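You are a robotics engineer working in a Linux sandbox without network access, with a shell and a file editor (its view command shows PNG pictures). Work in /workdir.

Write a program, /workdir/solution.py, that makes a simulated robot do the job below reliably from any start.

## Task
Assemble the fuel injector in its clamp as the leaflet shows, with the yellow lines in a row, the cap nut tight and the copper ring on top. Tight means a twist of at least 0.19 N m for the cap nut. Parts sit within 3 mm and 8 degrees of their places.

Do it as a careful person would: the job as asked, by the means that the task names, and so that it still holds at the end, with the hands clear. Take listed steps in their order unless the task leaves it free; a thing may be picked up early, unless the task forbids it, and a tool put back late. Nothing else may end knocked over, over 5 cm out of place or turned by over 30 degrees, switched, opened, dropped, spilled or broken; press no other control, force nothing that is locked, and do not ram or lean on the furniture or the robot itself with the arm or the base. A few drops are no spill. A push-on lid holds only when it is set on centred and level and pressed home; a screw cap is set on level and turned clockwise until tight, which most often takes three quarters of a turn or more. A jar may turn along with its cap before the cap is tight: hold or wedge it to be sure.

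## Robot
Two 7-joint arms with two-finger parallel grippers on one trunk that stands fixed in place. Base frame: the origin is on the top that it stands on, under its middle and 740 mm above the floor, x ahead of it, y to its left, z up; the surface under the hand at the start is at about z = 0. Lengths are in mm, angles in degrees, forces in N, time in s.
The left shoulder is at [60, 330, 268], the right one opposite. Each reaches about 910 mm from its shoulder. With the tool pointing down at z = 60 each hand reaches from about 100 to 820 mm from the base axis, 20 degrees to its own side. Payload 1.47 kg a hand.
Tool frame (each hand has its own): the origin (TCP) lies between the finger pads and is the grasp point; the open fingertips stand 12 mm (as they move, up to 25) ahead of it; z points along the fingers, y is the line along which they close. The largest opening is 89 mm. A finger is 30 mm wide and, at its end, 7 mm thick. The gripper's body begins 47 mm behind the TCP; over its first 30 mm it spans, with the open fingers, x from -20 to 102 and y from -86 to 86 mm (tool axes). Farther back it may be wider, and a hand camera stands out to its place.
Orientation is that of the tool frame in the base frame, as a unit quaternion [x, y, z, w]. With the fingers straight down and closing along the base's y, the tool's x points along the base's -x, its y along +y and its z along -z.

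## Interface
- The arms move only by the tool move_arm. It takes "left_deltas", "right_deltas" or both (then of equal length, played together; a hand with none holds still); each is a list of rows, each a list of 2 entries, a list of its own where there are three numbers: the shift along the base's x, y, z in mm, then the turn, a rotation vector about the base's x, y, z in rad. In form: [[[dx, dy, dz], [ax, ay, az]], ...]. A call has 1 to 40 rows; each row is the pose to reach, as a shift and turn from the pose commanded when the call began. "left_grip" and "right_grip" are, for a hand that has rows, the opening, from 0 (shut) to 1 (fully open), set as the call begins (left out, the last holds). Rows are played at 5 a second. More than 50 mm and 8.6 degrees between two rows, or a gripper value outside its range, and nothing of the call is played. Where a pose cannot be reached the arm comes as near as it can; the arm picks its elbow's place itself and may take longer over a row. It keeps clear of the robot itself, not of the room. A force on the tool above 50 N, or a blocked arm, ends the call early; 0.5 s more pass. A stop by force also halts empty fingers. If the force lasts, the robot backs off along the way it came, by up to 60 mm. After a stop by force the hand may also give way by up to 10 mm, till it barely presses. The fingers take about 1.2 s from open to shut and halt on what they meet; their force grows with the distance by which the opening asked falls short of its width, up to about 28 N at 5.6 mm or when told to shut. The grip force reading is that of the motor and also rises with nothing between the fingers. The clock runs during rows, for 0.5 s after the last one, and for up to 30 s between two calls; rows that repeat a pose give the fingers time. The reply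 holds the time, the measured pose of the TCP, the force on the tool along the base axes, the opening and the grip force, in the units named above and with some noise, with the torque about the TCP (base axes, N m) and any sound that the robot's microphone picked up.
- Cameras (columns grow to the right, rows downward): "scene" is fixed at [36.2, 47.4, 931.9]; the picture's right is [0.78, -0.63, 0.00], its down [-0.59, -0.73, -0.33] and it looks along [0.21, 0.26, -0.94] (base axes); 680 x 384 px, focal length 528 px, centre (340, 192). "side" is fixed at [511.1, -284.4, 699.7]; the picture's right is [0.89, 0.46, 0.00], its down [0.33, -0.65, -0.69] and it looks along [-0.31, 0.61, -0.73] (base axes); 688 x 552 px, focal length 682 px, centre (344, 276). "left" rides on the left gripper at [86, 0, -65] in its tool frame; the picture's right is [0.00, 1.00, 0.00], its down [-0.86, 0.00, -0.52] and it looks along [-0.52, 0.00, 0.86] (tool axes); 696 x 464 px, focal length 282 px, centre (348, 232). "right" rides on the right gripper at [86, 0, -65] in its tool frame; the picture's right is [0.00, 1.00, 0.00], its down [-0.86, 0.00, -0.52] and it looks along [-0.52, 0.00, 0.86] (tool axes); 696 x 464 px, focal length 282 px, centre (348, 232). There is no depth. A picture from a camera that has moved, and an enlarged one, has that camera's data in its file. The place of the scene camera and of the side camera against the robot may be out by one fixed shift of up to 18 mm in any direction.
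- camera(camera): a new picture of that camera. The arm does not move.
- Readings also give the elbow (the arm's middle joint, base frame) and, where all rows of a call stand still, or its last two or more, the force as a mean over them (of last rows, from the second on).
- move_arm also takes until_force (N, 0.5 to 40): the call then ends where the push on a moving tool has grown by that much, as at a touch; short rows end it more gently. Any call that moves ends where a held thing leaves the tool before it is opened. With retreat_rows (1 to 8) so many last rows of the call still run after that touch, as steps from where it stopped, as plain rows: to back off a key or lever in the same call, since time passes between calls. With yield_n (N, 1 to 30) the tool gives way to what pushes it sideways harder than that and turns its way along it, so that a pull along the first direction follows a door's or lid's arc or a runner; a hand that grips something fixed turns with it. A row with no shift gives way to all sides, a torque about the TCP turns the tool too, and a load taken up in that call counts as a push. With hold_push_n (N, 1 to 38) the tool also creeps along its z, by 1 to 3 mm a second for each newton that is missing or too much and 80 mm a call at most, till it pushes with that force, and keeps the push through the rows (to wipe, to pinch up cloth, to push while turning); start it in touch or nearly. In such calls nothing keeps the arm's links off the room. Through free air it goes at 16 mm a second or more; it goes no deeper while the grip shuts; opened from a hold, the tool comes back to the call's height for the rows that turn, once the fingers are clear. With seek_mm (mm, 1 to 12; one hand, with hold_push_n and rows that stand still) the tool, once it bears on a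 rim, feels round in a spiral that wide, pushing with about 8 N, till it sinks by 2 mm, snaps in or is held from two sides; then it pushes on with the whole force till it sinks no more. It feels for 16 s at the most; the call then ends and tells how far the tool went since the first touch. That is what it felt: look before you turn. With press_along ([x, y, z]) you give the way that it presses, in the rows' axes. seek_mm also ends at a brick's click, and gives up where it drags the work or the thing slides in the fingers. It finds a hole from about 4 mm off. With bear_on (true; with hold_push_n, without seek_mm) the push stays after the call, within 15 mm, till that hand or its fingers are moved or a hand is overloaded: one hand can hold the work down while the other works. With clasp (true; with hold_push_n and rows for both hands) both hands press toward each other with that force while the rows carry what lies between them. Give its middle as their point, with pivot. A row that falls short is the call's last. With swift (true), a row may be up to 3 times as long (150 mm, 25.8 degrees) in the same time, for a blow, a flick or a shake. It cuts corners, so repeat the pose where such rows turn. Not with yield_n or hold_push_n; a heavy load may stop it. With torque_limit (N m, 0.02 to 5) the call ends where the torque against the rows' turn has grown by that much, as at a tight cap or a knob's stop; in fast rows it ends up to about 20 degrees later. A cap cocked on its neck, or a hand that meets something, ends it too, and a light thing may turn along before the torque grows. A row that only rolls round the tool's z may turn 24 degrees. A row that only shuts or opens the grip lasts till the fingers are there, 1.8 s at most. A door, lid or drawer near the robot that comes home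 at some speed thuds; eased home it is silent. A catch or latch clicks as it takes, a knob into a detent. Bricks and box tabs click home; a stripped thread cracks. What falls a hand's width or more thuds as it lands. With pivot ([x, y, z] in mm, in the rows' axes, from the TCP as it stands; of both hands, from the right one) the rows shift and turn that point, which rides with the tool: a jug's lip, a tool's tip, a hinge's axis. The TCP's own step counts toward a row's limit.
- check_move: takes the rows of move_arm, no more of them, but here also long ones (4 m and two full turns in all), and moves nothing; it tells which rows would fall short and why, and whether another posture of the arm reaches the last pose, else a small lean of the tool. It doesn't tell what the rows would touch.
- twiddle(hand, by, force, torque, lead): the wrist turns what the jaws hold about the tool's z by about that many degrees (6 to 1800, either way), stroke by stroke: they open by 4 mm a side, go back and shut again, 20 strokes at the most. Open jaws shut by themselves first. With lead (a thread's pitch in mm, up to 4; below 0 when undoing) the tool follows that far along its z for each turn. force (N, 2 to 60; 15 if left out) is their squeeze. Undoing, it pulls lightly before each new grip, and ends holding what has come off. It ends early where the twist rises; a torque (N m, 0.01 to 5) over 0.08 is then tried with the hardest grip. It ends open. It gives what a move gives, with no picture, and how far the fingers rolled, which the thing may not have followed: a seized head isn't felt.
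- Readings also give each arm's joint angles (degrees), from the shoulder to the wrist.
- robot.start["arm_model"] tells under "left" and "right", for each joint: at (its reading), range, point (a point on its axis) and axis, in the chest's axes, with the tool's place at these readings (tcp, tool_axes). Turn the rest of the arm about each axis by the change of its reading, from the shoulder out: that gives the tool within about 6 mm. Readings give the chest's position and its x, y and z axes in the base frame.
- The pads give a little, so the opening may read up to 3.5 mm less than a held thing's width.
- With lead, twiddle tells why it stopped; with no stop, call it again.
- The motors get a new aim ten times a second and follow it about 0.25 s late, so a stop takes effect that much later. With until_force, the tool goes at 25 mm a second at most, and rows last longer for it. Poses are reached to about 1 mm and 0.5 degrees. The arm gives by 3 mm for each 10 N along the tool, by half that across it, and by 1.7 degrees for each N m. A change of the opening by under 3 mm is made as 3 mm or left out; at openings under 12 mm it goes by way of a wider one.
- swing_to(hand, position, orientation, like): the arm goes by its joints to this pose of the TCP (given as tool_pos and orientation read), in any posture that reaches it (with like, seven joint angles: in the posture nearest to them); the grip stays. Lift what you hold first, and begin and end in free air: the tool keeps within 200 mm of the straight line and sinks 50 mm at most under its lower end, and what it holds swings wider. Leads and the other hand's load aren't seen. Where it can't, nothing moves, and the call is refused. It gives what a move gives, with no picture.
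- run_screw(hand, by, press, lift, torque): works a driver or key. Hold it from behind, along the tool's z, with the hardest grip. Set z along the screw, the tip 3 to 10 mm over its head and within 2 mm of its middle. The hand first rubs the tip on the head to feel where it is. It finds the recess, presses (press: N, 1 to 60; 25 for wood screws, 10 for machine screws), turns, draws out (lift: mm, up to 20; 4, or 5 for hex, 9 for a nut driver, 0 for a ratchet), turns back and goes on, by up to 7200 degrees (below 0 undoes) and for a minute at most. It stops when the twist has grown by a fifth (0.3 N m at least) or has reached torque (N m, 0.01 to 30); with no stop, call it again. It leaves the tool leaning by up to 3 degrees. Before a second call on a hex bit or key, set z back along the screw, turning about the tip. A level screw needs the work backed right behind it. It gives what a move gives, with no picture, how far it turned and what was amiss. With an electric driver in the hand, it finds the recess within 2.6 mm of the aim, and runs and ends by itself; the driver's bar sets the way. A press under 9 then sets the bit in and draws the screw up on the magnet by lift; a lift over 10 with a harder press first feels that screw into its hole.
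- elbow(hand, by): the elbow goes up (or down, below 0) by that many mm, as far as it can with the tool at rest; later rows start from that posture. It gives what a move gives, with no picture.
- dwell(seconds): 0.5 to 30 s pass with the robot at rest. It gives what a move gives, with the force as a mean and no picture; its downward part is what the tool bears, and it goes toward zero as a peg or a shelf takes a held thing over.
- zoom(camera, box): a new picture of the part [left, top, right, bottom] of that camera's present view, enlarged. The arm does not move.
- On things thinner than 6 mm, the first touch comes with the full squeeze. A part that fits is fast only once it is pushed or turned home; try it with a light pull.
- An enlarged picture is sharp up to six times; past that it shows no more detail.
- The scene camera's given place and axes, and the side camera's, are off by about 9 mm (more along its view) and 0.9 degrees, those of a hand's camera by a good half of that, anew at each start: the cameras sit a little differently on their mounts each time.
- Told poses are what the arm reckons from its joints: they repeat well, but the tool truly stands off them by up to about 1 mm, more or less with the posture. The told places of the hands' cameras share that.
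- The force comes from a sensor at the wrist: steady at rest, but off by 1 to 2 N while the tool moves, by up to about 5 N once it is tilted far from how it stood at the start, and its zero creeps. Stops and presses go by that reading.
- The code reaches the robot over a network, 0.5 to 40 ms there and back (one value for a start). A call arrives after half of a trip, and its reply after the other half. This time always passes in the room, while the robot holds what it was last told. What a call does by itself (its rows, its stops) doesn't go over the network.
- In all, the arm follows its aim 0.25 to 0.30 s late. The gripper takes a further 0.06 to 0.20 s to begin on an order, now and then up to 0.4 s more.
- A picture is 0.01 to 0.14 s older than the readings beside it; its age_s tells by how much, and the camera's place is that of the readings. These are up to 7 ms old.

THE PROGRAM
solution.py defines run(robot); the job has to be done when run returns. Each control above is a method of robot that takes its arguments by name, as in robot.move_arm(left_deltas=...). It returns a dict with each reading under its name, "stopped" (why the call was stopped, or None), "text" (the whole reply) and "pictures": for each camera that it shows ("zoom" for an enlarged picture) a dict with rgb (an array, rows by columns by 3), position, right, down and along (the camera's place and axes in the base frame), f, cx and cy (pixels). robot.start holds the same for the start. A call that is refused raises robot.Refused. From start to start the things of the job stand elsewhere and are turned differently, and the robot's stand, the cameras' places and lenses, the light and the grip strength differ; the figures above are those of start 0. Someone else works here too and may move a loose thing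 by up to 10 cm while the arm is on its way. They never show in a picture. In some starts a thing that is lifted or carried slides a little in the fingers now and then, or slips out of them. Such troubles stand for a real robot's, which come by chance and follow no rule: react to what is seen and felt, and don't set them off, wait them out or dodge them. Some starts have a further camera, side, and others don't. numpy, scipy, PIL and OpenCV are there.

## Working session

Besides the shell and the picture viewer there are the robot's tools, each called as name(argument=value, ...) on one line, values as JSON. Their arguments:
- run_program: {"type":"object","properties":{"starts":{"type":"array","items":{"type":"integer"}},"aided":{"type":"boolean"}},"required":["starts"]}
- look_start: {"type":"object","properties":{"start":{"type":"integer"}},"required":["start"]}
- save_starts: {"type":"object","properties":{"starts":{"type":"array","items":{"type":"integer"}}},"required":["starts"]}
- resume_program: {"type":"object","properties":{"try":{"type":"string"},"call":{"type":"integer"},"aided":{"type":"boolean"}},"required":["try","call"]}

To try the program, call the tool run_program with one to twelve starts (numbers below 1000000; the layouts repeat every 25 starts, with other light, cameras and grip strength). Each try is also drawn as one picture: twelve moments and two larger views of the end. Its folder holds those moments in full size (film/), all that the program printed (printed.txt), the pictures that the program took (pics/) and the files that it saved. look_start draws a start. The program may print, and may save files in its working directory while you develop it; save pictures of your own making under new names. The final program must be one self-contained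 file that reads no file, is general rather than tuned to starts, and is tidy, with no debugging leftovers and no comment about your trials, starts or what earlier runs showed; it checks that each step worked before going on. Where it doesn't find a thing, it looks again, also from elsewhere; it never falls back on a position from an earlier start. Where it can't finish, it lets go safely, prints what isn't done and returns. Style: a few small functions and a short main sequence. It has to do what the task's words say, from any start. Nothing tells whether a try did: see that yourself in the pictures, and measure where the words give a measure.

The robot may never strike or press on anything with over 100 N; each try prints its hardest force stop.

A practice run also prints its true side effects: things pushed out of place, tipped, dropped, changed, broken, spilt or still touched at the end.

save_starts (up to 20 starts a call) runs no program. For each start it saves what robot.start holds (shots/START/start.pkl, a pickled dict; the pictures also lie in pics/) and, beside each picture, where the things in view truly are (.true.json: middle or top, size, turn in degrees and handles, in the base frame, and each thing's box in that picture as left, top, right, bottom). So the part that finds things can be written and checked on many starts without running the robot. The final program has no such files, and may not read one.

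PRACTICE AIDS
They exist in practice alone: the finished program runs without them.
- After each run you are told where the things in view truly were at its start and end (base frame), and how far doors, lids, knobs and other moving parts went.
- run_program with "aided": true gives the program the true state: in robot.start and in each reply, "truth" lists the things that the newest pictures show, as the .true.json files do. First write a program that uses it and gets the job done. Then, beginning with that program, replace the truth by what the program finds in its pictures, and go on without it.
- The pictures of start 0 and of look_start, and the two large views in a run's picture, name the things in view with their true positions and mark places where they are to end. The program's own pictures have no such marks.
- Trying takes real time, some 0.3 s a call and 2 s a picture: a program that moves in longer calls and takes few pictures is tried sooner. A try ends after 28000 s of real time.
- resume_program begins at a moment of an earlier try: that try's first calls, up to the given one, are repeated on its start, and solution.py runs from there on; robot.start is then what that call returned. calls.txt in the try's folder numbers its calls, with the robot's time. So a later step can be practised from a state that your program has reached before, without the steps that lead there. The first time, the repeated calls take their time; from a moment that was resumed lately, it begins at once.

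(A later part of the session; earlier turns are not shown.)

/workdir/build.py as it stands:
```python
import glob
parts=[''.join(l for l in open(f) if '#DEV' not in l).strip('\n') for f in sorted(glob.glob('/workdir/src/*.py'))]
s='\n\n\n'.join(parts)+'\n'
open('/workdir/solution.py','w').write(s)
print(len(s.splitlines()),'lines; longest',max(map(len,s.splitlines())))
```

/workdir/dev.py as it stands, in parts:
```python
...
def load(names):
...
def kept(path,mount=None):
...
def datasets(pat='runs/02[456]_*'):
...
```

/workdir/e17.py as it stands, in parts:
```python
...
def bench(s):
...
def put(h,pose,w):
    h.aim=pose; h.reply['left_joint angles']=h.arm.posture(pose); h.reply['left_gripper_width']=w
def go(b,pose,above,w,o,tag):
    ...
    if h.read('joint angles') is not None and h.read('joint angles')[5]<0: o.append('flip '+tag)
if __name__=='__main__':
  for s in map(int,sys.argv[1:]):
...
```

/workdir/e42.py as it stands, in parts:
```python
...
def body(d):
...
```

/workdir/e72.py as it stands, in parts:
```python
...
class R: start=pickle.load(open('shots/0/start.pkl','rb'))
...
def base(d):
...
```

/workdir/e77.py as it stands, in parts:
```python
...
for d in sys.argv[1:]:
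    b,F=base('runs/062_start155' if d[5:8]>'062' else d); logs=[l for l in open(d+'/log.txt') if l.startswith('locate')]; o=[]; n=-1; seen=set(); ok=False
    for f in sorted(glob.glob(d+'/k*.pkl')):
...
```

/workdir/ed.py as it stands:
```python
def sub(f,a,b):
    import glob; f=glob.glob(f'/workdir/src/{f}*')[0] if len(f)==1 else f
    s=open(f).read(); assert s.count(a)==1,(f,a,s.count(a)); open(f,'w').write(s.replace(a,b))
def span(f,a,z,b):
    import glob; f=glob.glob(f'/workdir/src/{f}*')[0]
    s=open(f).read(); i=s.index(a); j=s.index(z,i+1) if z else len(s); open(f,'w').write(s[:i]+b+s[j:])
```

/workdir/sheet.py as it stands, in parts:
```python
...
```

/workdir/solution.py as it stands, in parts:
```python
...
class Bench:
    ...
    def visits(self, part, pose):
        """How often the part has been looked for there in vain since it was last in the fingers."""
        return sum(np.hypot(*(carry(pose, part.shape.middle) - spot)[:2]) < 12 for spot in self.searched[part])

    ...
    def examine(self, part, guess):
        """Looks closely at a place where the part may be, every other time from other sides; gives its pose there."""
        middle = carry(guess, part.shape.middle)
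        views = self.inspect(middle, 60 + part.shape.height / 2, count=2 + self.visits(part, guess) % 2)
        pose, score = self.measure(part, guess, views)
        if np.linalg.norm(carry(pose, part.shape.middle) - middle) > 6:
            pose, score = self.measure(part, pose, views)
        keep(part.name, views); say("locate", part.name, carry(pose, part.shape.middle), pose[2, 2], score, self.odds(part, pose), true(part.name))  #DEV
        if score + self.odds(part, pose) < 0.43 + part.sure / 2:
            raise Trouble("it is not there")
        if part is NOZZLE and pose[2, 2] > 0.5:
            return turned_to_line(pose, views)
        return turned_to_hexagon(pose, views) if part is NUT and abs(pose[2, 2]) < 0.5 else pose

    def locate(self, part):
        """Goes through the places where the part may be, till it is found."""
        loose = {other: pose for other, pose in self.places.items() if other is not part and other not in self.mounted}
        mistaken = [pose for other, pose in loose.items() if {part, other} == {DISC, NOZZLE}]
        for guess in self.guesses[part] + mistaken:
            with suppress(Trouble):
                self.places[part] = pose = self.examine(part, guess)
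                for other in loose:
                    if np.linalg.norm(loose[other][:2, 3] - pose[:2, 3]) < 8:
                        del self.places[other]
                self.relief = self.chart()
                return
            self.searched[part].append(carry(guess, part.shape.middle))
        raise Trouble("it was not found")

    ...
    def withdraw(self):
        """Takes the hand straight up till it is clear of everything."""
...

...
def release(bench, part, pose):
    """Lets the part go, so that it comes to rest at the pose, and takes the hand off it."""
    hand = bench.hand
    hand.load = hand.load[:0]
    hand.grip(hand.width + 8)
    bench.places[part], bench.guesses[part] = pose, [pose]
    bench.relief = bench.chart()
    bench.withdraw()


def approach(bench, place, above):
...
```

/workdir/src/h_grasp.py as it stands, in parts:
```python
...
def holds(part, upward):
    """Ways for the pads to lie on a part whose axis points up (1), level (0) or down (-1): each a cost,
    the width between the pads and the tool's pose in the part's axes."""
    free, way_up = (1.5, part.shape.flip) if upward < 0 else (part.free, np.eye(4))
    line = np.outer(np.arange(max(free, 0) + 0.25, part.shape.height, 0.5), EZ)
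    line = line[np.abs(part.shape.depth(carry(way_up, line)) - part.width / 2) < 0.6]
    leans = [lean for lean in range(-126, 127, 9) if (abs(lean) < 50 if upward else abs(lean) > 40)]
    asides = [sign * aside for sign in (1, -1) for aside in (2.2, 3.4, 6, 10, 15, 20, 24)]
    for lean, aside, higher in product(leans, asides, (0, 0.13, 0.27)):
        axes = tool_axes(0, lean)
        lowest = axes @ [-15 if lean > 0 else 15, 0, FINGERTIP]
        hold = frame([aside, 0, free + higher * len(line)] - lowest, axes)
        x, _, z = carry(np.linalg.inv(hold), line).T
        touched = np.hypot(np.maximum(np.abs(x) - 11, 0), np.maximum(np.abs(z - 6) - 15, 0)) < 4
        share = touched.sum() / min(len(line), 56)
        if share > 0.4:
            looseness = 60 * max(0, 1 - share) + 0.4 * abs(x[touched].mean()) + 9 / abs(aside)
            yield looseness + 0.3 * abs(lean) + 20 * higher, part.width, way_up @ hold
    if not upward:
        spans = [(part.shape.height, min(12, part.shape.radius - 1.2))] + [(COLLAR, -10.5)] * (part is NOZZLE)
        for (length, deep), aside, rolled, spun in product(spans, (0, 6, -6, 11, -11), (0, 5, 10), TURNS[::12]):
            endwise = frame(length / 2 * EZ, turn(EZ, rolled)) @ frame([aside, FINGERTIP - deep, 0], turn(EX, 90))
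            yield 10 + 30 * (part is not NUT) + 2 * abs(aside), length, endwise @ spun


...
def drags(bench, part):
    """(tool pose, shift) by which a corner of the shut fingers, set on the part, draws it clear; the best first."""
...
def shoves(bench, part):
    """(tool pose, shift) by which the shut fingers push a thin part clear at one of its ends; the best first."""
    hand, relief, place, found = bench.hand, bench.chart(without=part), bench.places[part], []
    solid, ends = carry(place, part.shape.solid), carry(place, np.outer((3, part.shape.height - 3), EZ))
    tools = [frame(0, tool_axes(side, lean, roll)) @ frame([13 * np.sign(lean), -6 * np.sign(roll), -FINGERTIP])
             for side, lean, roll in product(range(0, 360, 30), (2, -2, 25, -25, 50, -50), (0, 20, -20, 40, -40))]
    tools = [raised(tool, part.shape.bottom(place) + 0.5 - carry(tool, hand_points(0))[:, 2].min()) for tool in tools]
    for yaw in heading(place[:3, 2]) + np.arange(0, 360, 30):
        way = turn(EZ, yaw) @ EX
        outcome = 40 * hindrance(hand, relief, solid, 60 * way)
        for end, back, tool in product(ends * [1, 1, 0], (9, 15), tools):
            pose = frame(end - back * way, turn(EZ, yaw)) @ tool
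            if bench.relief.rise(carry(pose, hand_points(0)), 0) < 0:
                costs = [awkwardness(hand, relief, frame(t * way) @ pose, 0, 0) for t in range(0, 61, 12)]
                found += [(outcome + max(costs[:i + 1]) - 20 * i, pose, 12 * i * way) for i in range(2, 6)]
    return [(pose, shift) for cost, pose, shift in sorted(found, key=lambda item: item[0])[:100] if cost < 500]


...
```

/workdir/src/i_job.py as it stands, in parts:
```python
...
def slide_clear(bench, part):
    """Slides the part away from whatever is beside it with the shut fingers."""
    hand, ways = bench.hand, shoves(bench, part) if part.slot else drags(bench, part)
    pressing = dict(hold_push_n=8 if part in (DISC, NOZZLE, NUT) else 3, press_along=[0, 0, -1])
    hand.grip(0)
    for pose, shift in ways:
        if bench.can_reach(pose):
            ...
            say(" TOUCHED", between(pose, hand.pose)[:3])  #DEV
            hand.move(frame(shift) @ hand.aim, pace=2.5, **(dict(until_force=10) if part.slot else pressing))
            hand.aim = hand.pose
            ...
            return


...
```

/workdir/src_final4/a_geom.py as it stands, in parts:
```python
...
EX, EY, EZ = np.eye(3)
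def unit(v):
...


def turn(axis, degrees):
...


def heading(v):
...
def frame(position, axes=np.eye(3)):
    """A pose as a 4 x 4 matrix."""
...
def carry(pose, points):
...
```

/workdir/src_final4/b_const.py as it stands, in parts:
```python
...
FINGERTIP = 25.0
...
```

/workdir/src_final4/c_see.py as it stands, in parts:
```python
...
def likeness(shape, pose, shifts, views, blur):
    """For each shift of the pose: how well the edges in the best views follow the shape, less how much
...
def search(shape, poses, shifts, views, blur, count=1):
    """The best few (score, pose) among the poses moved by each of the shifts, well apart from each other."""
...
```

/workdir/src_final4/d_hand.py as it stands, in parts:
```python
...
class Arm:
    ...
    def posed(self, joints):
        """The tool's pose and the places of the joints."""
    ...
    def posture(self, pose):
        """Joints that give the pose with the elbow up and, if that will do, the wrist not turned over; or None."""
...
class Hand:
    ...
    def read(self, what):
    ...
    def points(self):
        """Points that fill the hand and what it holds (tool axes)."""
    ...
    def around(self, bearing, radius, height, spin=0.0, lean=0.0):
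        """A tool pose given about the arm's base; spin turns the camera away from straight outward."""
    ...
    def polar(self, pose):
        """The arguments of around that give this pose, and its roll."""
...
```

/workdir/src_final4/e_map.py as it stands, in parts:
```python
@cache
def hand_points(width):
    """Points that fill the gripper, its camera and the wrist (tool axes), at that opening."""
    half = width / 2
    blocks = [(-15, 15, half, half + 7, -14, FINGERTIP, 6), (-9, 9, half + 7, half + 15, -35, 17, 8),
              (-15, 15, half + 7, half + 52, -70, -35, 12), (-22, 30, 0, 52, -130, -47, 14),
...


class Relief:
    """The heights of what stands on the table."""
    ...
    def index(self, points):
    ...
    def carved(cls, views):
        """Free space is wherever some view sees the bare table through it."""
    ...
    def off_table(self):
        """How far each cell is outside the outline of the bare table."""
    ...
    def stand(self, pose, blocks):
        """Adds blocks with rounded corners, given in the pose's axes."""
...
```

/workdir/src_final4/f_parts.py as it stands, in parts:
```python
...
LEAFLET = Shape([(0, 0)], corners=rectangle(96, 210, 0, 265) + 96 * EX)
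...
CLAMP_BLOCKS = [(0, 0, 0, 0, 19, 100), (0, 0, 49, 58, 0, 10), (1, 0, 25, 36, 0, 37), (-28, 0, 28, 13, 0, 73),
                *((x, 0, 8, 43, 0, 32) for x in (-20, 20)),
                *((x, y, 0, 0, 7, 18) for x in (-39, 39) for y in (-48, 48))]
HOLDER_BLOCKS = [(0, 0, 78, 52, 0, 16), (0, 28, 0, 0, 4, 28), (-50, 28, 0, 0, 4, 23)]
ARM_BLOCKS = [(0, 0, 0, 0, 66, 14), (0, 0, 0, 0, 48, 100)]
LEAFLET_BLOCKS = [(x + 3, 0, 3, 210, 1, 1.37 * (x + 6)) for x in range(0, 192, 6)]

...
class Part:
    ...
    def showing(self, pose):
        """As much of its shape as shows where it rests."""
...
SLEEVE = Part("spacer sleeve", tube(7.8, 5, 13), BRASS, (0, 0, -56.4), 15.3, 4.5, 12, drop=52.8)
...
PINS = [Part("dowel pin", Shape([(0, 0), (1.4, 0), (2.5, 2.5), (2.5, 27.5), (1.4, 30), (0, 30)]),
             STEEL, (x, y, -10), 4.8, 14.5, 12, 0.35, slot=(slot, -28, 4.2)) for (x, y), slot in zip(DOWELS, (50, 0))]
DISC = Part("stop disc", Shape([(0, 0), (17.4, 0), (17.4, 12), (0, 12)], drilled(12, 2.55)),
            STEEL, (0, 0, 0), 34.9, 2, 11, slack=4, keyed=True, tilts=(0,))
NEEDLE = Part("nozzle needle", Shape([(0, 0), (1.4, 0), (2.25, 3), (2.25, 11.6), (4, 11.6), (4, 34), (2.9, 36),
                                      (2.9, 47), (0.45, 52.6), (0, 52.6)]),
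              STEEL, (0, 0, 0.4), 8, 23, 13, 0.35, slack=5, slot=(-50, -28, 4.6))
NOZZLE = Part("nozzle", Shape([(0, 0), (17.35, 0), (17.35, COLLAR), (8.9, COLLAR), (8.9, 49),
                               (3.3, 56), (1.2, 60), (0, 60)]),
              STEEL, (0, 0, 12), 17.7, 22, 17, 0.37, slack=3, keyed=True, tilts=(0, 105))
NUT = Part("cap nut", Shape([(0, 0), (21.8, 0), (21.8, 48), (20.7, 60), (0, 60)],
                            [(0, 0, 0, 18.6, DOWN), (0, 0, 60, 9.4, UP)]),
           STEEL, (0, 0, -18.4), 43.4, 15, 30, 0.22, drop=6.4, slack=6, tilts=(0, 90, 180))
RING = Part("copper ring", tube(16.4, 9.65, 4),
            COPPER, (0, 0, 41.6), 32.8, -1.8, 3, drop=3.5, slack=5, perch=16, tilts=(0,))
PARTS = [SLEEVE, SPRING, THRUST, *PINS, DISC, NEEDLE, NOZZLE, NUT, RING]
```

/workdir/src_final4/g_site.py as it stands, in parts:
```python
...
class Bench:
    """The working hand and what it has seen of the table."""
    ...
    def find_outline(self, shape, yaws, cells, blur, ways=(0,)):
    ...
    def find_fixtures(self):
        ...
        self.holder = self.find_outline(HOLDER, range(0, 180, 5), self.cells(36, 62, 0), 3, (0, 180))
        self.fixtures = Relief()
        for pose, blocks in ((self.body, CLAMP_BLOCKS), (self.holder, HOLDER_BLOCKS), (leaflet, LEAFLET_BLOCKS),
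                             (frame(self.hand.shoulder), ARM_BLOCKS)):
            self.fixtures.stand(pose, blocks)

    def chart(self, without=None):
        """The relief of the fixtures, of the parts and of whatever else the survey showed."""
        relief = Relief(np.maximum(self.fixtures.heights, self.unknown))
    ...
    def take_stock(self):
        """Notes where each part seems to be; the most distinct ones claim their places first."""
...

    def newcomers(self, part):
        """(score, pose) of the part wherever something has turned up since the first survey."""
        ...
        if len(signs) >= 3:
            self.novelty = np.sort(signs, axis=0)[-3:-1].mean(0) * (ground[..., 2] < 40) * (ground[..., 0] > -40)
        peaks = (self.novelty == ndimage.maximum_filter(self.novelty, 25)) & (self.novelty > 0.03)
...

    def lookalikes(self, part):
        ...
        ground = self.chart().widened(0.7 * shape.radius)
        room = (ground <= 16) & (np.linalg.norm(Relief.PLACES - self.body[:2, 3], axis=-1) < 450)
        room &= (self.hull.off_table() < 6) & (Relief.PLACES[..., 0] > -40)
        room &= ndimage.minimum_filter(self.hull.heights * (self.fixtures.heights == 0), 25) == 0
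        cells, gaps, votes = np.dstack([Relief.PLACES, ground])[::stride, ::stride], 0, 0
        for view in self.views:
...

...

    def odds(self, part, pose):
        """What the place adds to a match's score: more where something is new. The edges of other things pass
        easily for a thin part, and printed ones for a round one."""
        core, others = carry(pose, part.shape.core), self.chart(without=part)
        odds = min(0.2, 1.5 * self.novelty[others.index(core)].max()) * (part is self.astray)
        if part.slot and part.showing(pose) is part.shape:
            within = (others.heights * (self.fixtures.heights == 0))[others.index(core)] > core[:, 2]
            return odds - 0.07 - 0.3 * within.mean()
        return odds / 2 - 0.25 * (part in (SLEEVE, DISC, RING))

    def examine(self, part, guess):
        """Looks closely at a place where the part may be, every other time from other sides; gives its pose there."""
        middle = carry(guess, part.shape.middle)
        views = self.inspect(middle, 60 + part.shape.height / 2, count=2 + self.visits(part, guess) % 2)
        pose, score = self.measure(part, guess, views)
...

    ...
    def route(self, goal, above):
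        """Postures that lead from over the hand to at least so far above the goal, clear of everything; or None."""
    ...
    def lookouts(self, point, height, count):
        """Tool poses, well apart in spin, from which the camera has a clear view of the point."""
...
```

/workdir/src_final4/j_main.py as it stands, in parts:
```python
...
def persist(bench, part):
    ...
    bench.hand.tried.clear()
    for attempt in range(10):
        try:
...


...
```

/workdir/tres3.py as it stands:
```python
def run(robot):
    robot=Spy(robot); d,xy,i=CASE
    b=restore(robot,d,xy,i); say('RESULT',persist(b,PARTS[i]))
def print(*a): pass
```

```bash
cd /workdir && grep -h "gripped \(29\|30\|28\)\." runs/*/log.txt | head -5; python - <<'EOF'
from ed import *
sub('g','[others.index(core)] > core[:, 2]','[others.index(core)] > np.maximum(core[:, 2], 9)')
sub('e','''@cache
def hand_points(width):''','''def fingertip(width):
    """How far the fingertips stand ahead of the TCP at that opening."""
    return min(FINGERTIP, 33 - 0.2 * width)


@cache
def hand_points(width):''')
sub('e','''    half = width / 2
    blocks = [(-15, 15, half, half + 7, -14, FINGERTIP, 6), (-9, 9, half + 7, half + 15, -35, 17, 8),''','''    half, tip = width / 2, fingertip(width)
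    blocks = [(-15, 15, half, half + 7, -14, tip, 6), (-9, 9, half + 7, half + 15, -35, tip - 8, 8),''')
sub('h','''            endwise = frame(length / 2 * EZ, turn(EZ, rolled)) @ frame([aside, FINGERTIP - deep, 0], turn(EX, 90))
''','''            endwise = frame(0, turn(EZ, rolled)) @ frame([aside, fingertip(length) - deep, length / 2], turn(EX, 90))
''')
sub('h','-6 * np.sign(roll), -FINGERTIP])','-4 * np.sign(roll), -FINGERTIP])')
sub('i','shoves(bench, part) if part.slot else drags(bench, part)','part.slot and shoves(bench, part)')
sub('i','''    pressing = dict(hold_push_n=8 if part in (DISC, NOZZLE, NUT) else 3, press_along=[0, 0, -1])
''','''    push = 8 if part in (DISC, NOZZLE, NUT) else 3
    feel = dict(until_force=10) if ways else dict(hold_push_n=push, press_along=[0, 0, -1])
''')
sub('i','for pose, shift in ways:','for pose, shift in ways or drags(bench, part):')
sub('i','**(dict(until_force=10) if part.slot else pressing))','**feel)')
sub('f','LEAFLET_BLOCKS = [(x + 3, 0, 3, 210, 1, 1.37 * (x + 6)) for x in range(0, 192, 6)]','LEAFLET_BLOCKS = [(x + 3, 0, 3, 210, 1, 1.37 * (x + 6)) for x in range(0, 192, 6)] + [(290, 0, 100, 210, 1, 263)]')
sub('g','''    def newcomers(self, part):''','''    def in_sight(self):
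        """The cells of the work area where a part would lie in the open."""
        level = (self.hull.heights == 0) | (self.fixtures.heights > 0) & (self.fixtures.heights <= 16)
        near = (np.linalg.norm(Relief.PLACES - self.body[:2, 3], axis=-1) < 450) & (Relief.PLACES[..., 0] > -40)
        return near & ndimage.maximum_filter(level, 25) & (self.fixtures.heights < 40) & (self.hull.off_table() < 6)

    def newcomers(self, part):''')
sub('g',' * (ground[..., 2] < 40) * (ground[..., 0] > -40)',' * self.in_sight()')
sub('g','''        room = (ground <= 16) & (np.linalg.norm(Relief.PLACES - self.body[:2, 3], axis=-1) < 450)
        room &= (self.hull.off_table() < 6) & (Relief.PLACES[..., 0] > -40)
        room &= ndimage.minimum_filter(self.hull.heights * (self.fixtures.heights == 0), 25) == 0
''','''        room = (ground <= 16) & self.in_sight()
''')
sub('j','for attempt in range(10):','for attempt in range(15):')
EOF
python build.py; cat e13.py | cut -c1-250
```

```text
1522 lines; longest 120
import dev; dev.load('abcdefg'); dev.SC={}; from dev import *
class H: shoulder=np.array([60,330,268.])
sel=[int(a) for a in sys.argv[1:]]
for s,d,m,B in datasets():
    if s not in sel: continue
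    D=kept(d+'/k001_survey.pkl',m); T=D['truth']
    b=Bench(H); b.views=D['views']; b.hull=Relief.carved(b.views); b.body=B
    V=kept(sorted(glob.glob(d+'/k*body.pkl'))[-1],m)['views']; m0=m.copy(); m[:]=0; b.body,qb=calibrate(BODY,frame(B[:3,3]+[3,-3,0]),V); B=b.body
    t0=time.time(); b.find_fixtures(); t1=time.time(); b.take_stock(); line=f'{s} b{qb:.2f} dm{abs(m-m0).max():.1f} t{t1-t0:.0f}+{time.time()-t1:.0f}'; R={}
    for part in PARTS:
        if part is PINS[1]: continue
        t=T[part.name][0]; c=np.array(t['centre']); G=b.guesses[part]+(b.guesses[PINS[1]] if part is PINS[0] else [])
        e=[np.linalg.norm(carry(p,part.shape.middle)-c) for p in G]; k=int(np.argmin(e)) if e else None
        if k is None or e[k]>6 or (k and not part.slot): line+=f' [{part.name} #{k} e{e[k] if e else 0:.0f} {SC.get(part)}]'
        if k is None or e[k]>12: continue
        g=glob.glob(d+f'/k*_{part.name.replace(" ","-")}.pkl')
        if not g: continue
        V=kept(g[0],m); p,q=b.measure(part,G[k],V['views']); t=V['truth'][part.name]; t=min(t,key=lambda t:np.linalg.norm(t['centre']-c))
        if part is NOZZLE: p=turned_to_line(p,V['views'])
        e=carry(p,part.shape.middle)-t['centre']; lie=abs(p[2,2])<.5; ye=wrap(heading(p[:3,2 if lie else 0])-t['yaw']+90) if lie or part.keyed else 0
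        if part in(SLEEVE,SPRING): ye=wrap(2*ye)/2
        b.places[part if k==0 or not part.slot else PINS[1]]=p
        R[part.name]=(e,ye,q,sorted(b.fits)[::-1],SC.get(part))
        if abs(e[:2]).max()>1.3 or abs(ye)>3 or q<.45 or (part is not SLEEVE and part is not SPRING and len(b.fits)>1 and sorted(b.fits)[-2]>q-.1) or lie!=(t['tilt']>45): line+=f' <{part.name} {e.round(1)} y{ye:.0f} {b.fits}>'
    pickle.dump(dict(R=R,places=[b.places.get(p) for p in PARTS],fixtures=b.fixtures.heights,unknown=b.unknown,body=B,mount=m,T=T),open(f'v/site{s%25}.pkl','wb'))
    print(line,flush=True)
```

```bash
cd /workdir && cat > e78.py <<'EOF'
import dev; dev.load('abcdefg'); from dev import *
class H: shoulder=np.array([60,330,268.])
sel=[int(a) for a in sys.argv[1:]]
for s,d,m,B in datasets():
    if s not in sel: continue
    D=kept(d+'/k001_survey.pkl',m); T=D['truth']
    b=Bench(H); b.views=D['views']; b.hull=Relief.carved(b.views); b.body=B; b.astray=None
    b.find_fixtures(); b.take_stock(); line=f'{s}'
    for part in PARTS:
        if part is PINS[1]: continue
        t=T[part.name][0]; c=np.array(t['centre']); G=b.guesses[part]+(b.guesses[PINS[1]] if part is PINS[0] else [])
        e=[np.linalg.norm(carry(p,part.shape.middle)-c) for p in G]; k=int(np.argmin(e)) if e else None
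        if k is None or e[k]>6 or (k and not part.slot): line+=f' [{part.name} #{k} e{e[k] if e else 0:.0f}]'
    print(line,end='; ',flush=True)
EOF
time ./par e78.py $(seq 25 49)
```

```text
26; 28; 30; 32; 34; 36; 38; 40; 42; 44; 46; 48; 25 [stop disc #0 e257] [nozzle #1 e104]; 27; 29; 31; 33 [cap nut #0 e7]; 35; 37; 39; 41; 43; 45; 47; 49; 
real	9m31.516s
user	17m55.733s
sys	0m5.520s
```

```bash
cd /workdir && ./mk tres3.py; echo "CASE='062_start155',(173,403),6" >> solution.py
```

```text
(no output)
```

resume_program(try="062_start155", call=890, aided=true)

```text
start 155: the program ran to its end; ended at 3357 s after 947 calls; force stops 0; side effects: none; picture: runs/065_start155/film.png
truly, at the start (base frame, mm): spacer sleeve middle [75.0, 696.0, 7.0], turned -85.0 degrees; spring middle [57.0, 435.0, 16.0], turned 147.0 degrees; thrust piece middle [258.0, 457.0, 10.0], turned 166.0 degrees; dowel pin middle [177.0, 601.0, 19.0], turned -97.0 degrees; dowel pin middle [171.0, 551.0, 19.0], turned -97.0 degrees; stop disc middle [333.0, 237.0, 6.0], turned -160.0 degrees; nozzle needle middle [183.0, 650.0, 31.0], turned -97.0 degrees; nozzle middle [155.0, 279.0, 30.0], turned -86.0 degrees; copper ring middle [247.0, 199.0, 18.0], turned -104.0 degrees; cap nut middle [123.0, 43.0, 22.0], turned 48.0 degrees; corroded disc middle [339.0, -35.0, 37.0], turned -85.0 degrees; valve bonnet middle [226.0, -4.0, 23.0], turned -85.0 degrees; ring peg middle [247.0, 199.0, 11.0], turned -104.0 degrees; new disc middle [227.0, -139.0, 37.0], turned -85.0 degrees; parts holder middle [205.0, 597.0, 14.0], turned -97.0 degrees; valve leaflet middle [523.0, -291.0, 133.0], turned -85.0 degrees
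truly, at the end (base frame, mm): stop disc middle [173.0, 403.0, 106.0], turned -85.0 degrees; nozzle needle middle [162.0, 478.0, 4.0], turned -98.0 degrees; nozzle middle [155.0, 279.0, 30.0], turned -86.0 degrees; copper ring middle [247.0, 199.0, 18.0], turned -104.0 degrees; cap nut middle [123.0, 43.0, 22.0], turned 48.0 degrees; injector leaflet middle [426.0, 542.0, 133.0], turned -76.0 degrees; ring peg middle [247.0, 199.0, 11.0], turned -104.0 degrees; parts holder middle [204.0, 598.0, 14.0], turned -97.0 degrees; valve leaflet middle [523.0, -291.0, 133.0], turned -85.0 degrees; scrap tray middle [267.0, -517.0, 15.0], turned -85.0 degrees; new disc middle [227.0, -139.0, 37.0], turned -85.0 degrees; valve bonnet middle [226.0, -4.0, 23.0], turned -85.0 degrees
```

```bash
cd /workdir; grep -v "^ set\|NOROUTE\|SHORT\| 30.9\]" runs/065_start155/log.txt | cut -c1-100 | sed 's/nozzle needle//; s/T162.*y-98//' | head -40
```

```text
restored 0.99
TROUBLE  it was not found [ 52.3 270.4 145.4  45.2   0.    0.2] 88.8 T162 478 4 t90 y-9
locate  [359.7 374.2  33. ] -0.93 0.77 0.13 
 TOUCHED [-0.1 -0.6 -1.8]
 DRAGGED [-28.   0.   0.] [  9.5 298.7  82.1 -69.5 -15.   25. ] [-27.8  -0.3  -9.4] T162 478 4 t90 y
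TROUBLE  the fingers could not get round it [ 10.5 271.2  72.7 -70.2 -15.   24.8] 0.0 T
locate  [358.5 373.8  33.2] -0.94 0.86 0.13 
 TOUCHED [-0.3 -0.2  0.5]
 DRAGGED [-30.1  51.9   0. ] [  4.3 283.5  54.  -94.2 -50.   40. ] [-30.2  52.2   1.1] T162 478 4 t9
TROUBLE  the fingers could not get round it [  16.2  263.    55.1 -105.7  -49.7   40.1]
locate  [356.1 377.   22.8] -0.86 0.75 0.13 
   REFUSED 211 [  8. 299. 138. -87. -14.  47.] [ -40.  -50.   34.  174. -117.   -8.   43.] [-24. -38
 TOUCHED [ 0.  -0.2 -0.1]
 DRAGGED [-28.   0.   0.] [  8.1 289.3  64.4 -88.1 -15.   45. ] [-26.3   0.  -10. ] T162 478 4 t90 y
TROUBLE  the fingers could not get round it [  8.9 263.3  54.4 -89.1 -15.2  45.2] 0.0 T
locate  [360.7 373.2  33.2] -0.94 0.81 0.13 
TROUBLE  the arm did not get there [   5.   301.8  133.  -147.4  -51.2   22.6] 0.0 T162
locate  [360.  397.   45.1] 0.0 0.56 0.13 
   POSTURE 364 [  -8.  -38.   -0.  159.  169.  -18. -167.] [-4.9, -38.6, 0.2, 159.4, 161.7, -18.8, -
 hover 0.22 [0.1 0.5] [ 12.6 294.7  60.2   0.   40.    0. ] [-89.8  -5.    0. ] 174.49
TROUBLE  it is not held properly [ 12.6 294.5  60.6  -0.   40.   -0.1] 0.0 T162 478 4 t
locate  [368.7 372.3  24.9] -0.94 0.83 0.13 
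 TOUCHED [-0.1  0.1  1.1]
 DRAGGED [-27.   -7.2   0. ] [  7.8 307.5  74.4 -47.8 -15.   25. ] [-27.   -7.3  -2.8] T162 478 4 t9
TROUBLE  the fingers could not get round it [  7.1 279.8  71.6 -46.9 -14.9  25.1] 0.0 T
locate  [366.1 379.2  22.7] -0.85 0.74 0.13 
 TOUCHED [-0.1 -0.3 -0.3]
 DRAGGED [-28.   0.   0.] [  5.5 300.6  64.4 -45.5 -15.   45. ] [-27.9  -0.3  -3. ] T162 478 4 t90 y
TROUBLE  the fingers could not get round it [  6.  272.8  61.4 -46.  -15.1  44.9] 0.0 T
locate  [367.  377.2  22.7] -0.85 0.68 0.13 
TROUBLE  the arm did not get there [   6.7  299.3  269.7 -126.9  -54.8   45. ] 0.0 T162
locate  [366.3 374.7  23.1] -0.87 0.77 0.13 
 TOUCHED [ 0.4 -0.2 -3.6]
 DRAGGED [-27.   -7.2   0. ] [  8.7 302.   68.5  71.3  55.  -25. ] [-27.   -7.4  -6.1] T162 478 4 t9
TROUBLE  the fingers could not get round it [  8.1 274.2  62.4  71.9  55.  -25.1] 0.0 T
locate  [377.1 378.2  33.1] -0.94 0.79 0.13 
 TOUCHED [-0.4 -0.   3.8]
 DRAGGED [-40.3  44.5   0. ] [  4.2 307.   54.  -82.1 -50.   40. ] [-40.5  44.4   4.3] T162 478 4 t9
TROUBLE  the fingers could not get round it [ 14.2 274.   58.3 -91.9 -50.   39.9] 0.0 T
locate  [374.7 379.8  24.8] -0.94 0.83 0.13 
```

```bash
cd /workdir && python - <<'EOF'
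from ed import *
sub('g','''        self.fixtures = Relief()
        for pose, blocks in ((self.body, CLAMP_BLOCKS), (self.holder, HOLDER_BLOCKS), (leaflet, LEAFLET_BLOCKS),
                             (frame(self.hand.shoulder), ARM_BLOCKS)):
            self.fixtures.stand(pose, blocks)
''','''        self.fixtures = Relief()
        self.fixtures.stand(leaflet, LEAFLET_BLOCKS)
        self.printed = self.fixtures.heights > 0
        self.fixtures.stand(self.body, CLAMP_BLOCKS)
        self.fixtures.stand(self.holder, HOLDER_BLOCKS)
        self.fixtures.stand(frame(self.hand.shoulder), ARM_BLOCKS)
''')
span('g','    def in_sight(','    def newcomers(','''    def in_sight(self):
        """The cells of the work area where a part would lie in the open."""
        level = (self.hull.heights == 0) | (self.fixtures.heights > 0) & ~self.printed
        near = (np.linalg.norm(Relief.PLACES - self.body[:2, 3], axis=-1) < 450) & (Relief.PLACES[..., 0] > -40)
        low = (self.fixtures.heights < 40) & ~self.printed
        return near & low & ndimage.maximum_filter(level, 25) & (self.hull.off_table() < 6)

''')
span('g','    def odds(','    def examine(','''    def odds(self, part, pose):
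        """What the place adds to a match's score: more where something is new. The edges of other things pass
        easily for a thin or a round part, and the leaflet's drawings for any."""
        core, others = carry(pose, part.shape.core), self.chart(without=part)
        cells = others.index(core)
        if self.printed[cells].mean() > 0.8:
            return -1
        odds = min(0.2, 1.5 * self.novelty[cells].max()) * (part is self.astray)
        if part.slot and part.showing(pose) is part.shape:
            within = (others.heights * (self.fixtures.heights == 0))[cells] > np.maximum(core[:, 2], 9)
            return odds - 0.07 - 0.3 * within.mean()
        return odds / 2 - 0.25 * (part in (SLEEVE, DISC, RING))

''')
EOF
grep -n "searched" src/*.py | cut -c1-170; cat > e79.py <<'EOF'
from e17 import *
for s in range(25):
    b=bench(s); F=b.fixtures.heights; lab,n=ndimage.label(F>0); m=lab==lab.flat[F.argmax()]; m&=~np.isin(F,(10,16,18,28,23,37,32,73,100,14)); D=ndimage.distance_transform_edt(~m)*2
    d,p=min(((D[b.fixtures.index(carry(P,p.shape.middle)[None])][0],p.name) for p,P in b.places.items() if P is not None))
    if d<45: print(s,p,round(d),end='; ')
EOF
python e79.py
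```

```text
src/g_site.py:32:        self.searched, self.novelty = {part: [] for part in PARTS}, np.zeros(Relief.CELLS)
src/g_site.py:131:        return sum(np.hypot(*(carry(pose, part.shape.middle) - spot)[:2]) < 12 for spot in self.searched[part])
src/g_site.py:233:            self.searched[part].append(carry(guess, part.shape.middle))
src/i_job.py:31:    bench.searched[part].clear()
src/j_main.py:13:    in_vain = bench.searched[part] or not bench.places
2 nozzle 44; 8 thrust piece 32; 16 thrust piece 33; 23 thrust piece 45; 24 thrust piece 31; 
```

```bash
cd /workdir && python - <<'EOF'
from ed import *
sub('g','self.printed = self.fixtures.heights > 0','self.printed = self.fixtures.heights > 9')
sub('g','''            self.searched[part].append(carry(guess, part.shape.middle))
''','')
sub('g','''        for guess in self.guesses[part] + mistaken:
''','''        for guess in self.guesses[part] + mistaken:
            self.searched[part].append(carry(guess, part.shape.middle))
''')
sub('g','count=2 + self.visits(part, guess) % 2','count=3 - self.visits(part, guess) % 2')
sub('g','looked for there in vain since','looked for there since')
EOF
./mk tres3.py; sed -i 's/for attempt in range(15)/for attempt in range(8)/' solution.py; echo "CASE='062_start155',(173,403),6" >> solution.py
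```

```text
(no output)
```

resume_program(try="062_start155", call=890, aided=true)

```text
start 155: the program ran to its end; ended at 1999 s after 309 calls; force stops 0; side effects: none; picture: runs/066_start155/film.png
truly, at the start (base frame, mm): spacer sleeve middle [75.0, 696.0, 7.0], turned -85.0 degrees; spring middle [57.0, 435.0, 16.0], turned 147.0 degrees; thrust piece middle [258.0, 457.0, 10.0], turned 166.0 degrees; dowel pin middle [177.0, 601.0, 19.0], turned -97.0 degrees; dowel pin middle [171.0, 551.0, 19.0], turned -97.0 degrees; stop disc middle [333.0, 237.0, 6.0], turned -160.0 degrees; nozzle needle middle [183.0, 650.0, 31.0], turned -97.0 degrees; nozzle middle [155.0, 279.0, 30.0], turned -86.0 degrees; copper ring middle [247.0, 199.0, 18.0], turned -104.0 degrees; cap nut middle [123.0, 43.0, 22.0], turned 48.0 degrees; corroded disc middle [339.0, -35.0, 37.0], turned -85.0 degrees; valve bonnet middle [226.0, -4.0, 23.0], turned -85.0 degrees; ring peg middle [247.0, 199.0, 11.0], turned -104.0 degrees; new disc middle [227.0, -139.0, 37.0], turned -85.0 degrees; parts holder middle [205.0, 597.0, 14.0], turned -97.0 degrees; valve leaflet middle [523.0, -291.0, 133.0], turned -85.0 degrees
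truly, at the end (base frame, mm): dowel pin middle [168.0, 415.0, 105.0], turned 167.0 degrees; stop disc middle [173.0, 403.0, 106.0], turned -85.0 degrees; nozzle needle middle [174.0, 402.0, 127.0], turned 74.0 degrees; nozzle middle [155.0, 279.0, 30.0], turned -86.0 degrees; copper ring middle [247.0, 199.0, 18.0], turned -104.0 degrees; cap nut middle [123.0, 43.0, 22.0], turned 48.0 degrees; injector leaflet middle [414.0, 542.0, 133.0], turned -79.0 degrees; parts holder middle [204.0, 598.0, 14.0], turned -97.0 degrees; ring peg middle [247.0, 199.0, 11.0], turned -104.0 degrees; valve leaflet middle [523.0, -291.0, 133.0], turned -85.0 degrees; scrap tray middle [267.0, -517.0, 15.0], turned -85.0 degrees; new disc middle [227.0, -139.0, 37.0], turned -85.0 degrees
```

```bash
cd /workdir; grep -v "^ set\| 30.9\]" runs/066_start155/log.txt | cut -c1-150 | sed 's/nozzle needle//' | head -40
```

```text
restored 0.99
TROUBLE  it was not found [ 52.5 270.9 146.3  44.9  -0.    0. ] 88.8 T162 478 4 t90 y-98 33
locate  [446.6 339.5   4. ] 0.0 0.36 -1 T162 478 4 t90 y-98
locate  [162.2 478.5   4. ] 0.0 0.89 0.13 T162 478 4 t90 y-98
 hover 0.52 [-0.  -0.2] [  56.5  187.5   25.1 -155.1   50.    -0. ] [73.7  5.  -0. ] 141.0
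 gripped 52.5 [ 0.1 -0.  -0.8  0.   0.  -0. ] [-0.1, -0.2, 5.0] 109
 RELAID T419 153 4 t90 y49
locate  [419.1 152.8   4.2] 0.01 0.61 -0.07 T419 153 4 t90 y49
TROUBLE  it was not found [-25.9 400.5 118.7 -45.   -0.3  -0. ] 88.8 T419 153 4 t90 y49 130
locate  [437.8 337.5 143.7] 0.0 0.43 -1 T419 153 4 t90 y49
locate  [193.4 453.5  14. ] 0.0 0.29 0.01 T419 153 4 t90 y49
locate  [363.  382.1  32.9] -0.93 0.82 -1 T419 153 4 t90 y49
locate  [313.5 741.3   4. ] 0.0 0.38 0.13 T419 153 4 t90 y49
TROUBLE  it was not found [ 55.9 481.5 155.   90.    0.1   0. ] 88.8 T419 153 4 t90 y49 206
locate  [362.8 382.1  33.1] -0.94 0.98 -1 T419 153 4 t90 y49
locate  [419.  153.    4.1] 0.01 0.6 0.13 T419 153 4 t90 y49
 hover 0.59 [-0.1 -0.4] [-26.4 411.8  26.9 -14.3   0.4  -3.7] [-97.8  90.    0. ] 57.38
 gripped 7.5 [ 0.2  0.  -0.   0.   0.1 -0. ] [-0.2, -0.3, 1.6] 285
   REFUSED 290 [ 42. 136. 259. -98.  90.   0.] [-113.   -5.   12.  149.   28.  123. -165.] [ -81.   -6.    5.  145.   23.  110. -135.]
 entry [173.4 403.  152.1] T174 403 153 t0 y73 294
  peck [-0.5 -0.3 -0.9] T174 402 127 t0 y73
RESULT True
```

```bash
cd /workdir && cat > e80.py <<'EOF'
import glob,pickle,sys
for d in sys.argv[1:]:
    last=None; o=[]
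    for f in sorted(glob.glob(d+'/k*.pkl')):
        t=pickle.load(open(f,'rb'))['truth'].get('injector leaflet')
        if t:
            c=[round(x) for x in t[0]['centre'][:2]]+[round(t[0]['yaw'])]
            if c!=last: o.append('%s %s'%(f.split('/')[-1][:-4],c)); last=c
    if len(o)>1: print(d[-12:],*o)
EOF
python e80.py runs/06[02456]_* runs/04[012]_*; ls runs/066_start155 | grep pkl | tr '\n' ' '
```

```text
060_start133 k001_body [506, 308, -97] k336_copper-ring [507, 308, -97]
060_start141 k001_body [648, 124, -99] k117_set [649, 124, -99]
060_start144 k001_body [556, 288, -91] k273_set [562, 290, -89]
060_start146 k001_body [538, 310, -92] k235_set [539, 310, -93]
062_start151 k001_body [520, 256, -85] k109_set [538, 258, -87]
062_start155 k001_body [403, 534, -82] k105_nozzle-needle [404, 534, -82]
062_start169 k001_body [556, 288, -91] k098_set [561, 288, -91]
064_start155 k001_survey [403, 534, -82] k025_set [405, 534, -82]
065_start155 k001_survey [403, 534, -82] k002_nozzle-needle [408, 540, -80] k005_nozzle-needle [410, 542, -80] k013_nozzle-needle [411, 542, -80] k023_hover [415, 542, -79] k024_set [417, 544, -78] k040_set [422, 542, -77] k061_nozzle-needle [426, 541, -76] k062_nozzle-needle [426, 542, -76]
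066_start155 k001_survey [403, 534, -82] k002_nozzle-needle [408, 541, -80] k005_nozzle-needle [411, 544, -80] k006_nozzle-needle [411, 543, -80] k014_nozzle-needle [414, 542, -79]
/041_start91 k001_body [648, 124, -99] k051_set [649, 124, -99]
042_start104 k001_body [580, 130, -100] k135_set [590, 132, -97]
042_start112 k001_body [605, 166, -86] k165_set [608, 166, -86] k170_set [609, 166, -86] k178_grip [610, 166, -86]
k001_survey.pkl k002_nozzle-needle.pkl k003_set.pkl k004_survey.pkl k005_nozzle-needle.pkl k006_nozzle-needle.pkl k007_nozzle-needle.pkl k008_hover.pkl k009_grip.pkl k010_nozzle-needle.pkl k011_set.pkl k012_survey.pkl k013_nozzle-needle.pkl k014_nozzle-needle.pkl k015_nozzle-needle.pkl k016_nozzle-needle.pkl k017_nozzle-needle.pkl k018_set.pkl k019_survey.pkl k020_nozzle-needle.pkl k021_nozzle-needle.pkl k022_nozzle-needle.pkl k023_hover.pkl k024_grip.pkl k025_held.pkl k026_set.pkl 
```

```bash
cd /workdir && for d in 064 066; do sed -n '905,925p' runs/${d}_start155/calls.txt | grep -v " camera" | cut -c1-250 | tail -12; echo; done; python - <<'EOF'
import pickle,glob
print(pickle.load(open('/workdir/runs/066_start155/k001_survey.pkl','rb'))['truth']['injector leaflet'])
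EOF
```

```text
913 1366.5 s swing_to
914 1367.3 s move_arm
916 1397.1 s swing_to
917 1398.7 s swing_to
918 1400.2 s move_arm
919 1400.2 s zoom
920 1402.4 s swing_to
921 1403.8 s swing_to
922 1404.5 s move_arm
923 1404.5 s zoom
924 1405.4 s move_arm
925 1406.2 s move_arm

913 1367.3 s swing_to
914 1368.1 s move_arm
916 1397.8 s swing_to
917 1399.4 s swing_to
918 1400.2 s move_arm
919 1400.2 s zoom
920 1403.1 s swing_to
921 1404.5 s swing_to
922 1405.2 s move_arm
923 1405.2 s zoom
924 1406.1 s move_arm
925 1406.9 s move_arm

[{'name': 'injector leaflet', 'centre': [403.0, 534.0, 133.0], 'size': [420.0, 193.0, 265.0], 'yaw': -82.0, 'tilt': 0, 'foot_top_z': [0.0, 265.0]}]
```

```bash
cd /workdir && cat > e81.py <<'EOF'
from e72 import *
R.start=pickle.load(open('shots/5/start.pkl','rb'))
b,F=base('runs/062_start155'); h=b.hand; h.reply=dict(h.reply)
b.views=kept('runs/066_start155/k001_survey.pkl')['views']; b.hull=Relief.carved(b.views); b.find_fixtures(); b.mounted=PARTS[:6]; b.astray=None; b.take_stock()
L=frame([403,534,0],turn(EZ,8))@frame(-96*EX); Li=np.linalg.inv(L)
def dist(P):
    q=carry(Li,P); u=unit(np.array([192,0,265.])); c=np.clip(q@u,0,327)[:,None]*u+np.clip(q[:,1],-210,210)[:,None]*EY; d=np.linalg.norm(q-c,axis=1); return d.min(),d.argmin(),c[d.argmin()]
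print('fit top',[b.fixtures.heights[b.fixtures.index(carry(L,[[x,y,0]]))][0] for x in(10,180) for y in(-222,-212,-204,0,204,212,222)])
pose=h.around(-45,450,330,0,20); h.aim=pose; h.reply['left_joint angles']=h.arm.posture(pose); h.reply['left_gripper_width']=89
for goal in b.lookouts(carry(b.guesses[NEEDLE][0],NEEDLE.shape.middle),115,2):
    line=b.route(goal,0); P=h.points(); r=[]
    for j in line:
        T,H=h.arm.posed(j); d,i,c=dist(carry(T,P)); r.append((round(d),P[i],c.round(),h.polar(T).round(),round(dist(H)[0])))
    print(h.polar(goal).round(),min(r,key=lambda x:x[0])); d,i,c=dist(carry(goal,P)); print('  goal',round(d),P[i],c.round())
    h.aim=goal; h.reply['left_joint angles']=h.arm.posture(goal)
EOF
python e81.py; grep -v " camera" runs/066_start155/calls.txt | sed -n '/^89[0-9]/,/^913/p' | tr '\n' ';'
```

```text
fit top [np.float32(0.0), np.float32(0.0), np.float32(0.0), np.float32(24.66), np.float32(24.66), np.float32(24.66), np.float32(24.66), np.float32(0.0), np.float32(0.0), np.float32(0.0), np.float32(254.82), np.float32(254.82), np.float32(254.82), np.float32(254.82)]
[ 52. 271. 146. -45.  -0.   0.] (25, array([ 15. , -51.5,  15.2]), array([ 159., -174.,  220.]), array([ -1., 375., 244., -20.,  10.,   4.]), 175)
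  goal 94 [108. -14. -55.] [106.  48. 146.]
[ 52. 271. 146.  45.  -0.   0.] (91, array([ 15. ,  96.5, -35. ]), array([ 92.,  25., 127.]), array([ 52., 271., 146.,  30.,  -0.,  -0.]), 237)
  goal 92 [ 15.   96.5 -35. ] [ 92.  49. 127.]
890 1335.8 s move_arm;891 1342.7 s move_arm;892 1344.5 s swing_to;893 1346.9 s move_arm;894 1348.7 s move_arm;896 1349.7 s move_arm;897 1351.6 s swing_to;898 1352.5 s swing_to;899 1355.9 s move_arm;901 1357.5 s swing_to;902 1358.2 s move_arm;904 1360.0 s swing_to;905 1360.7 s move_arm;907 1362.4 s swing_to;908 1363.2 s move_arm;910 1364.9 s swing_to;911 1365.6 s move_arm;913 1367.3 s swing_to;
```

```bash
cd /workdir && cat > e82.py <<'EOF'
import dev; dev.load('abcdefg'); from dev import *
class H: shoulder=np.array([60,330,268.])
sel=[int(a) for a in sys.argv[1:]]
for s,d,m,B in datasets():
    if s not in sel: continue
    D=kept(d+'/k001_survey.pkl',m); t=D['truth']['injector leaflet'][0]
    b=Bench(H); b.views=D['views']; b.hull=Relief.carved(b.views); b.body=B
    cells = b.cells(1, 6, 0); P=b.find_outline(LEAFLET, range(-30, 31, 4), cells[cells[:, 0] > b.body[0, 3]], 5)
    L=frame([*t['centre'][:2],0],turn(EZ,t['yaw']+90))@frame(-96*EX); E=np.linalg.inv(L)@P
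    print(s,'%d,%d,%d'%(*E[:2,3],heading(E[:3,0])),*['%d'%(100*likeness(LEAFLET,p,np.zeros((1,3)),b.views,1)[0]) for p in (P,L)],end='; ',flush=True)
EOF
time ./par e82.py $(seq 25 49)
```

```text
26 0,6,0 19 14; 28 -1,8,0 18 16; 30 -1,13,0 21 15; 32 0,6,0 19 16; 34 0,7,0 19 17; 36 -1,6,0 18 16; 38 -2,3,0 18 11; 40 1,2,0 18 13; 42 2,5,0 16 13; 44 0,8,0 18 16; 46 0,1,0 19 18; 48 0,3,0 20 15; 25 1,10,0 18 15; 27 0,0,0 19 18; 29 0,-2,0 18 16; 31 0,6,0 17 15; 33 -4,12,0 20 12; 35 0,3,0 21 16; 37 0,-6,0 17 16; 39 0,7,0 17 15; 41 2,0,0 15 12; 43 0,-1,0 19 17; 45 0,10,0 19 17; 47 0,6,0 18 16; 49 0,2,0 18 15; 
real	0m25.636s
user	0m48.044s
sys	0m1.682s
```

```bash
cd /workdir && cat > e83.py <<'EOF'
import glob,sys,re
for d,k in (('062_start151',109),('060_start144',273),('062_start169',98),('042_start104',135)):
    F=sorted(glob.glob(f'runs/{d}/k*.pkl')); n=sum('_set' in f for f in F[:k]); L=open(f'runs/{d}/log.txt').read().split('\n'); i=[j for j,l in enumerate(L) if l.startswith(' set')][n-1]
    print(d,[f.split('_')[-1][:-4] for f in F[k-5:k]])
    for l in L[i-6:i]:
        if re.search('hover|SHORT|REFUSED|POSTURE|NOROUTE|STOP|TROUBLE',l): print('   ',re.sub(' +',' ',l)[:150])
EOF
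python e83.py
```

```text
062_start151 ['survey', 'nozzle', 'hover', 'grip', 'set']
     hover 0.51 [0.4 0. ] [ 0. 295.6 47. -14. -0. 0. ] [95. -0. 0.] 11.01
    TROUBLE nozzle test drop [ 0.4 273.7 200. 21.1 0.1 -0.1] 22.8 T296 215 14 t106 y177 1111
060_start144 ['grip', 'nozzle', 'hover', 'grip', 'set']
     hover 0.42 [-0.2 -0.4] [-43. 423.1 31.5 -11.4 -34.7 -4.3] [-180. 72. 0.] 109.28
     STOP 3666 swing_to stopped (left hand): the held thing left the tool; the commanded pose is now the measured one
    TROUBLE nozzle it slipped out of the fingers [-40.8 428.5 128.4 35.7 -34.8 33. ] 0.0 T437 128 15 t101 y76 3666
062_start169 ['set', 'nozzle', 'hover', 'grip', 'set']
     hover 0.66 [ 0.2 -0.2] [-41.6 389.6 47. -61.4 -0. 0. ] [75.3 -0. 0. ] 5.26
    TROUBLE nozzle test drop [-21.3 313.1 194.6 13. -0. -0.9] 23.7 T386 288 18 t90 y154 1245
042_start104 ['set', 'cap-nut', 'hover', 'grip', 'set']
     hover 0.61 [ 0.5 -0.1] [-53.9 572.6 38.9 1.6 27. -15. ] [ -6.1 -63. 0. ] 34.0
    TROUBLE cap nut test drop [-42. 393.3 139.6 -10.5 27.1 -14.9] 48.4 T401 -142 22 t90 y123 1406
```

```bash
cd /workdir && python - <<'EOF'
from ed import *
sub('f','LEAFLET_BLOCKS = [(x + 3, 0, 3, 210, 1, 1.37 * (x + 6)) for x in range(0, 192, 6)] + [(290, 0, 100, 210, 1, 263)]','LEAFLET_BLOCKS = [(x + 3, 0, 3, 230, 1, 1.37 * (x + 6)) for x in range(0, 192, 6)] + [(290, 0, 100, 230, 1, 268)]')
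sub('i','''    bench.relief = bench.chart()
    bench.withdraw()
''','''    bench.relief = bench.chart()
    bench.novelty[bench.relief.index(carry(pose, part.shape.solid))] = 1
    bench.withdraw()
''')
EOF
python build.py; grep -n -A12 "^def slide_clear" solution.py; cat > e84.py <<'EOF'
import e17; from e17 import *
old=e17.bench
def bench(s):
    b=old(s); t=pickle.load(open(f'v/site{s%25}.pkl','rb'))['T']['injector leaflet'][0]
    b.fixtures.stand(frame([*t['centre'][:2],0],turn(EZ,t['yaw']+90))@frame(-96*EX),LEAFLET_BLOCKS); return b
src=open('e17.py').read(); exec(src[src.index("if __name__"):])
EOF
time ./par e84.py $(seq 0 24) | sort -n | cut -c1-220
```

```text
1529 lines; longest 120
1287:def slide_clear(bench, part):
1288-    """Slides the part away from whatever is beside it with the shut fingers."""
1289-    hand, ways = bench.hand, part.slot and shoves(bench, part)
1290-    push = 8 if part in (DISC, NOZZLE, NUT) else 3
1291-    feel = dict(until_force=10) if ways else dict(hold_push_n=push, press_along=[0, 0, -1])
1292-    hand.grip(0)
1293-    for pose, shift in ways or drags(bench, part):
1294-        if bench.can_reach(pose):
1295-            hand.tried[hand.stance(pose)] += 1
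1296-            bench.travel(pose, 16)
1297-            hand.move(raised(pose, -4), pace=2, until_force=3)
1298-            hand.move(frame(shift) @ hand.aim, pace=2.5, **feel)
1299-            hand.aim = hand.pose
0 R261 t21
1 R208 VIA survey95 01 | RELAY ap nut 116 w60 r132 7/0/0>74/0 | flip ap nut.pick | ap nut 21 w43 r301 -14/-36/0>83/54 t26
2 R302 t18
3 R161 sleeve 38 w15 r168 51/-36/0>-4/-36 | spring 35 w15 r454 -36/0/0>77/90 | nozzle 40 w17 r106 20/-27/0>-105/-27 t37
4 R289 flip ap nut.pick t21
5 R135 t23
6 R299 ap nut 33 w43 r401 -77/0/0>-68/90 t27
7 R185 sleeve 41 w15 r297 -26/0/0>-80/90 t26
8 R248 VIA survey95 01 | sleeve 40 w15 r321 60/0/0>67/90 | ap nut 50 w43 r121 38/0/30>-82/-90 t24
9 R232 ap nut 33 w43 r220 -25/-36/15>75/54 t20
10 R184 ap nut 43 w43 r224 30/-9/30>79/81 t22
11 R308 sleeve 58 w15 r254 -162/0/0>-3/0 t21
12 R278 flip ap nut.pick t16
13 R299 t23
14 R290 t21
15 R319 ap nut 34 w43 r408 -60/9/-15>-38/-81 t28
16 R347 VIA survey95 10 | VIA survey62 01 t16
17 R300 t18
18 R242 t19
19 R229 t17
20 R242 t21
21 R228 t19
22 R235 VIA survey95 01 | sleeve 33 w15 r338 158/0/0>1/0 | ap nut 55 w43 r154 -115/0/-30>-69/-90 t24
23 R210 VIA survey95 01 | ap nut 41 w43 r147 109/45/-15>-1/-45 | flip ap nut.pick t20
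24 R222 VIA survey95 01 t28
real	4m49.483s
user	9m32.927s
sys	0m0.462s
```

```bash
cd /workdir && python - <<'EOF'
from ed import *
sub('i','part.slot and shoves(bench, part)','shoves(bench, part) if part.slot else []')
EOF
python build.py && cp solution.py final4.py && python -c "import solution" && grep -n "say(\|keep(\|SC\[\|DEV" solution.py; python -m pyflakes solution.py 2>&1 | head
```

```text
1529 lines; longest 120
python3.13: No module named pyflakes
```

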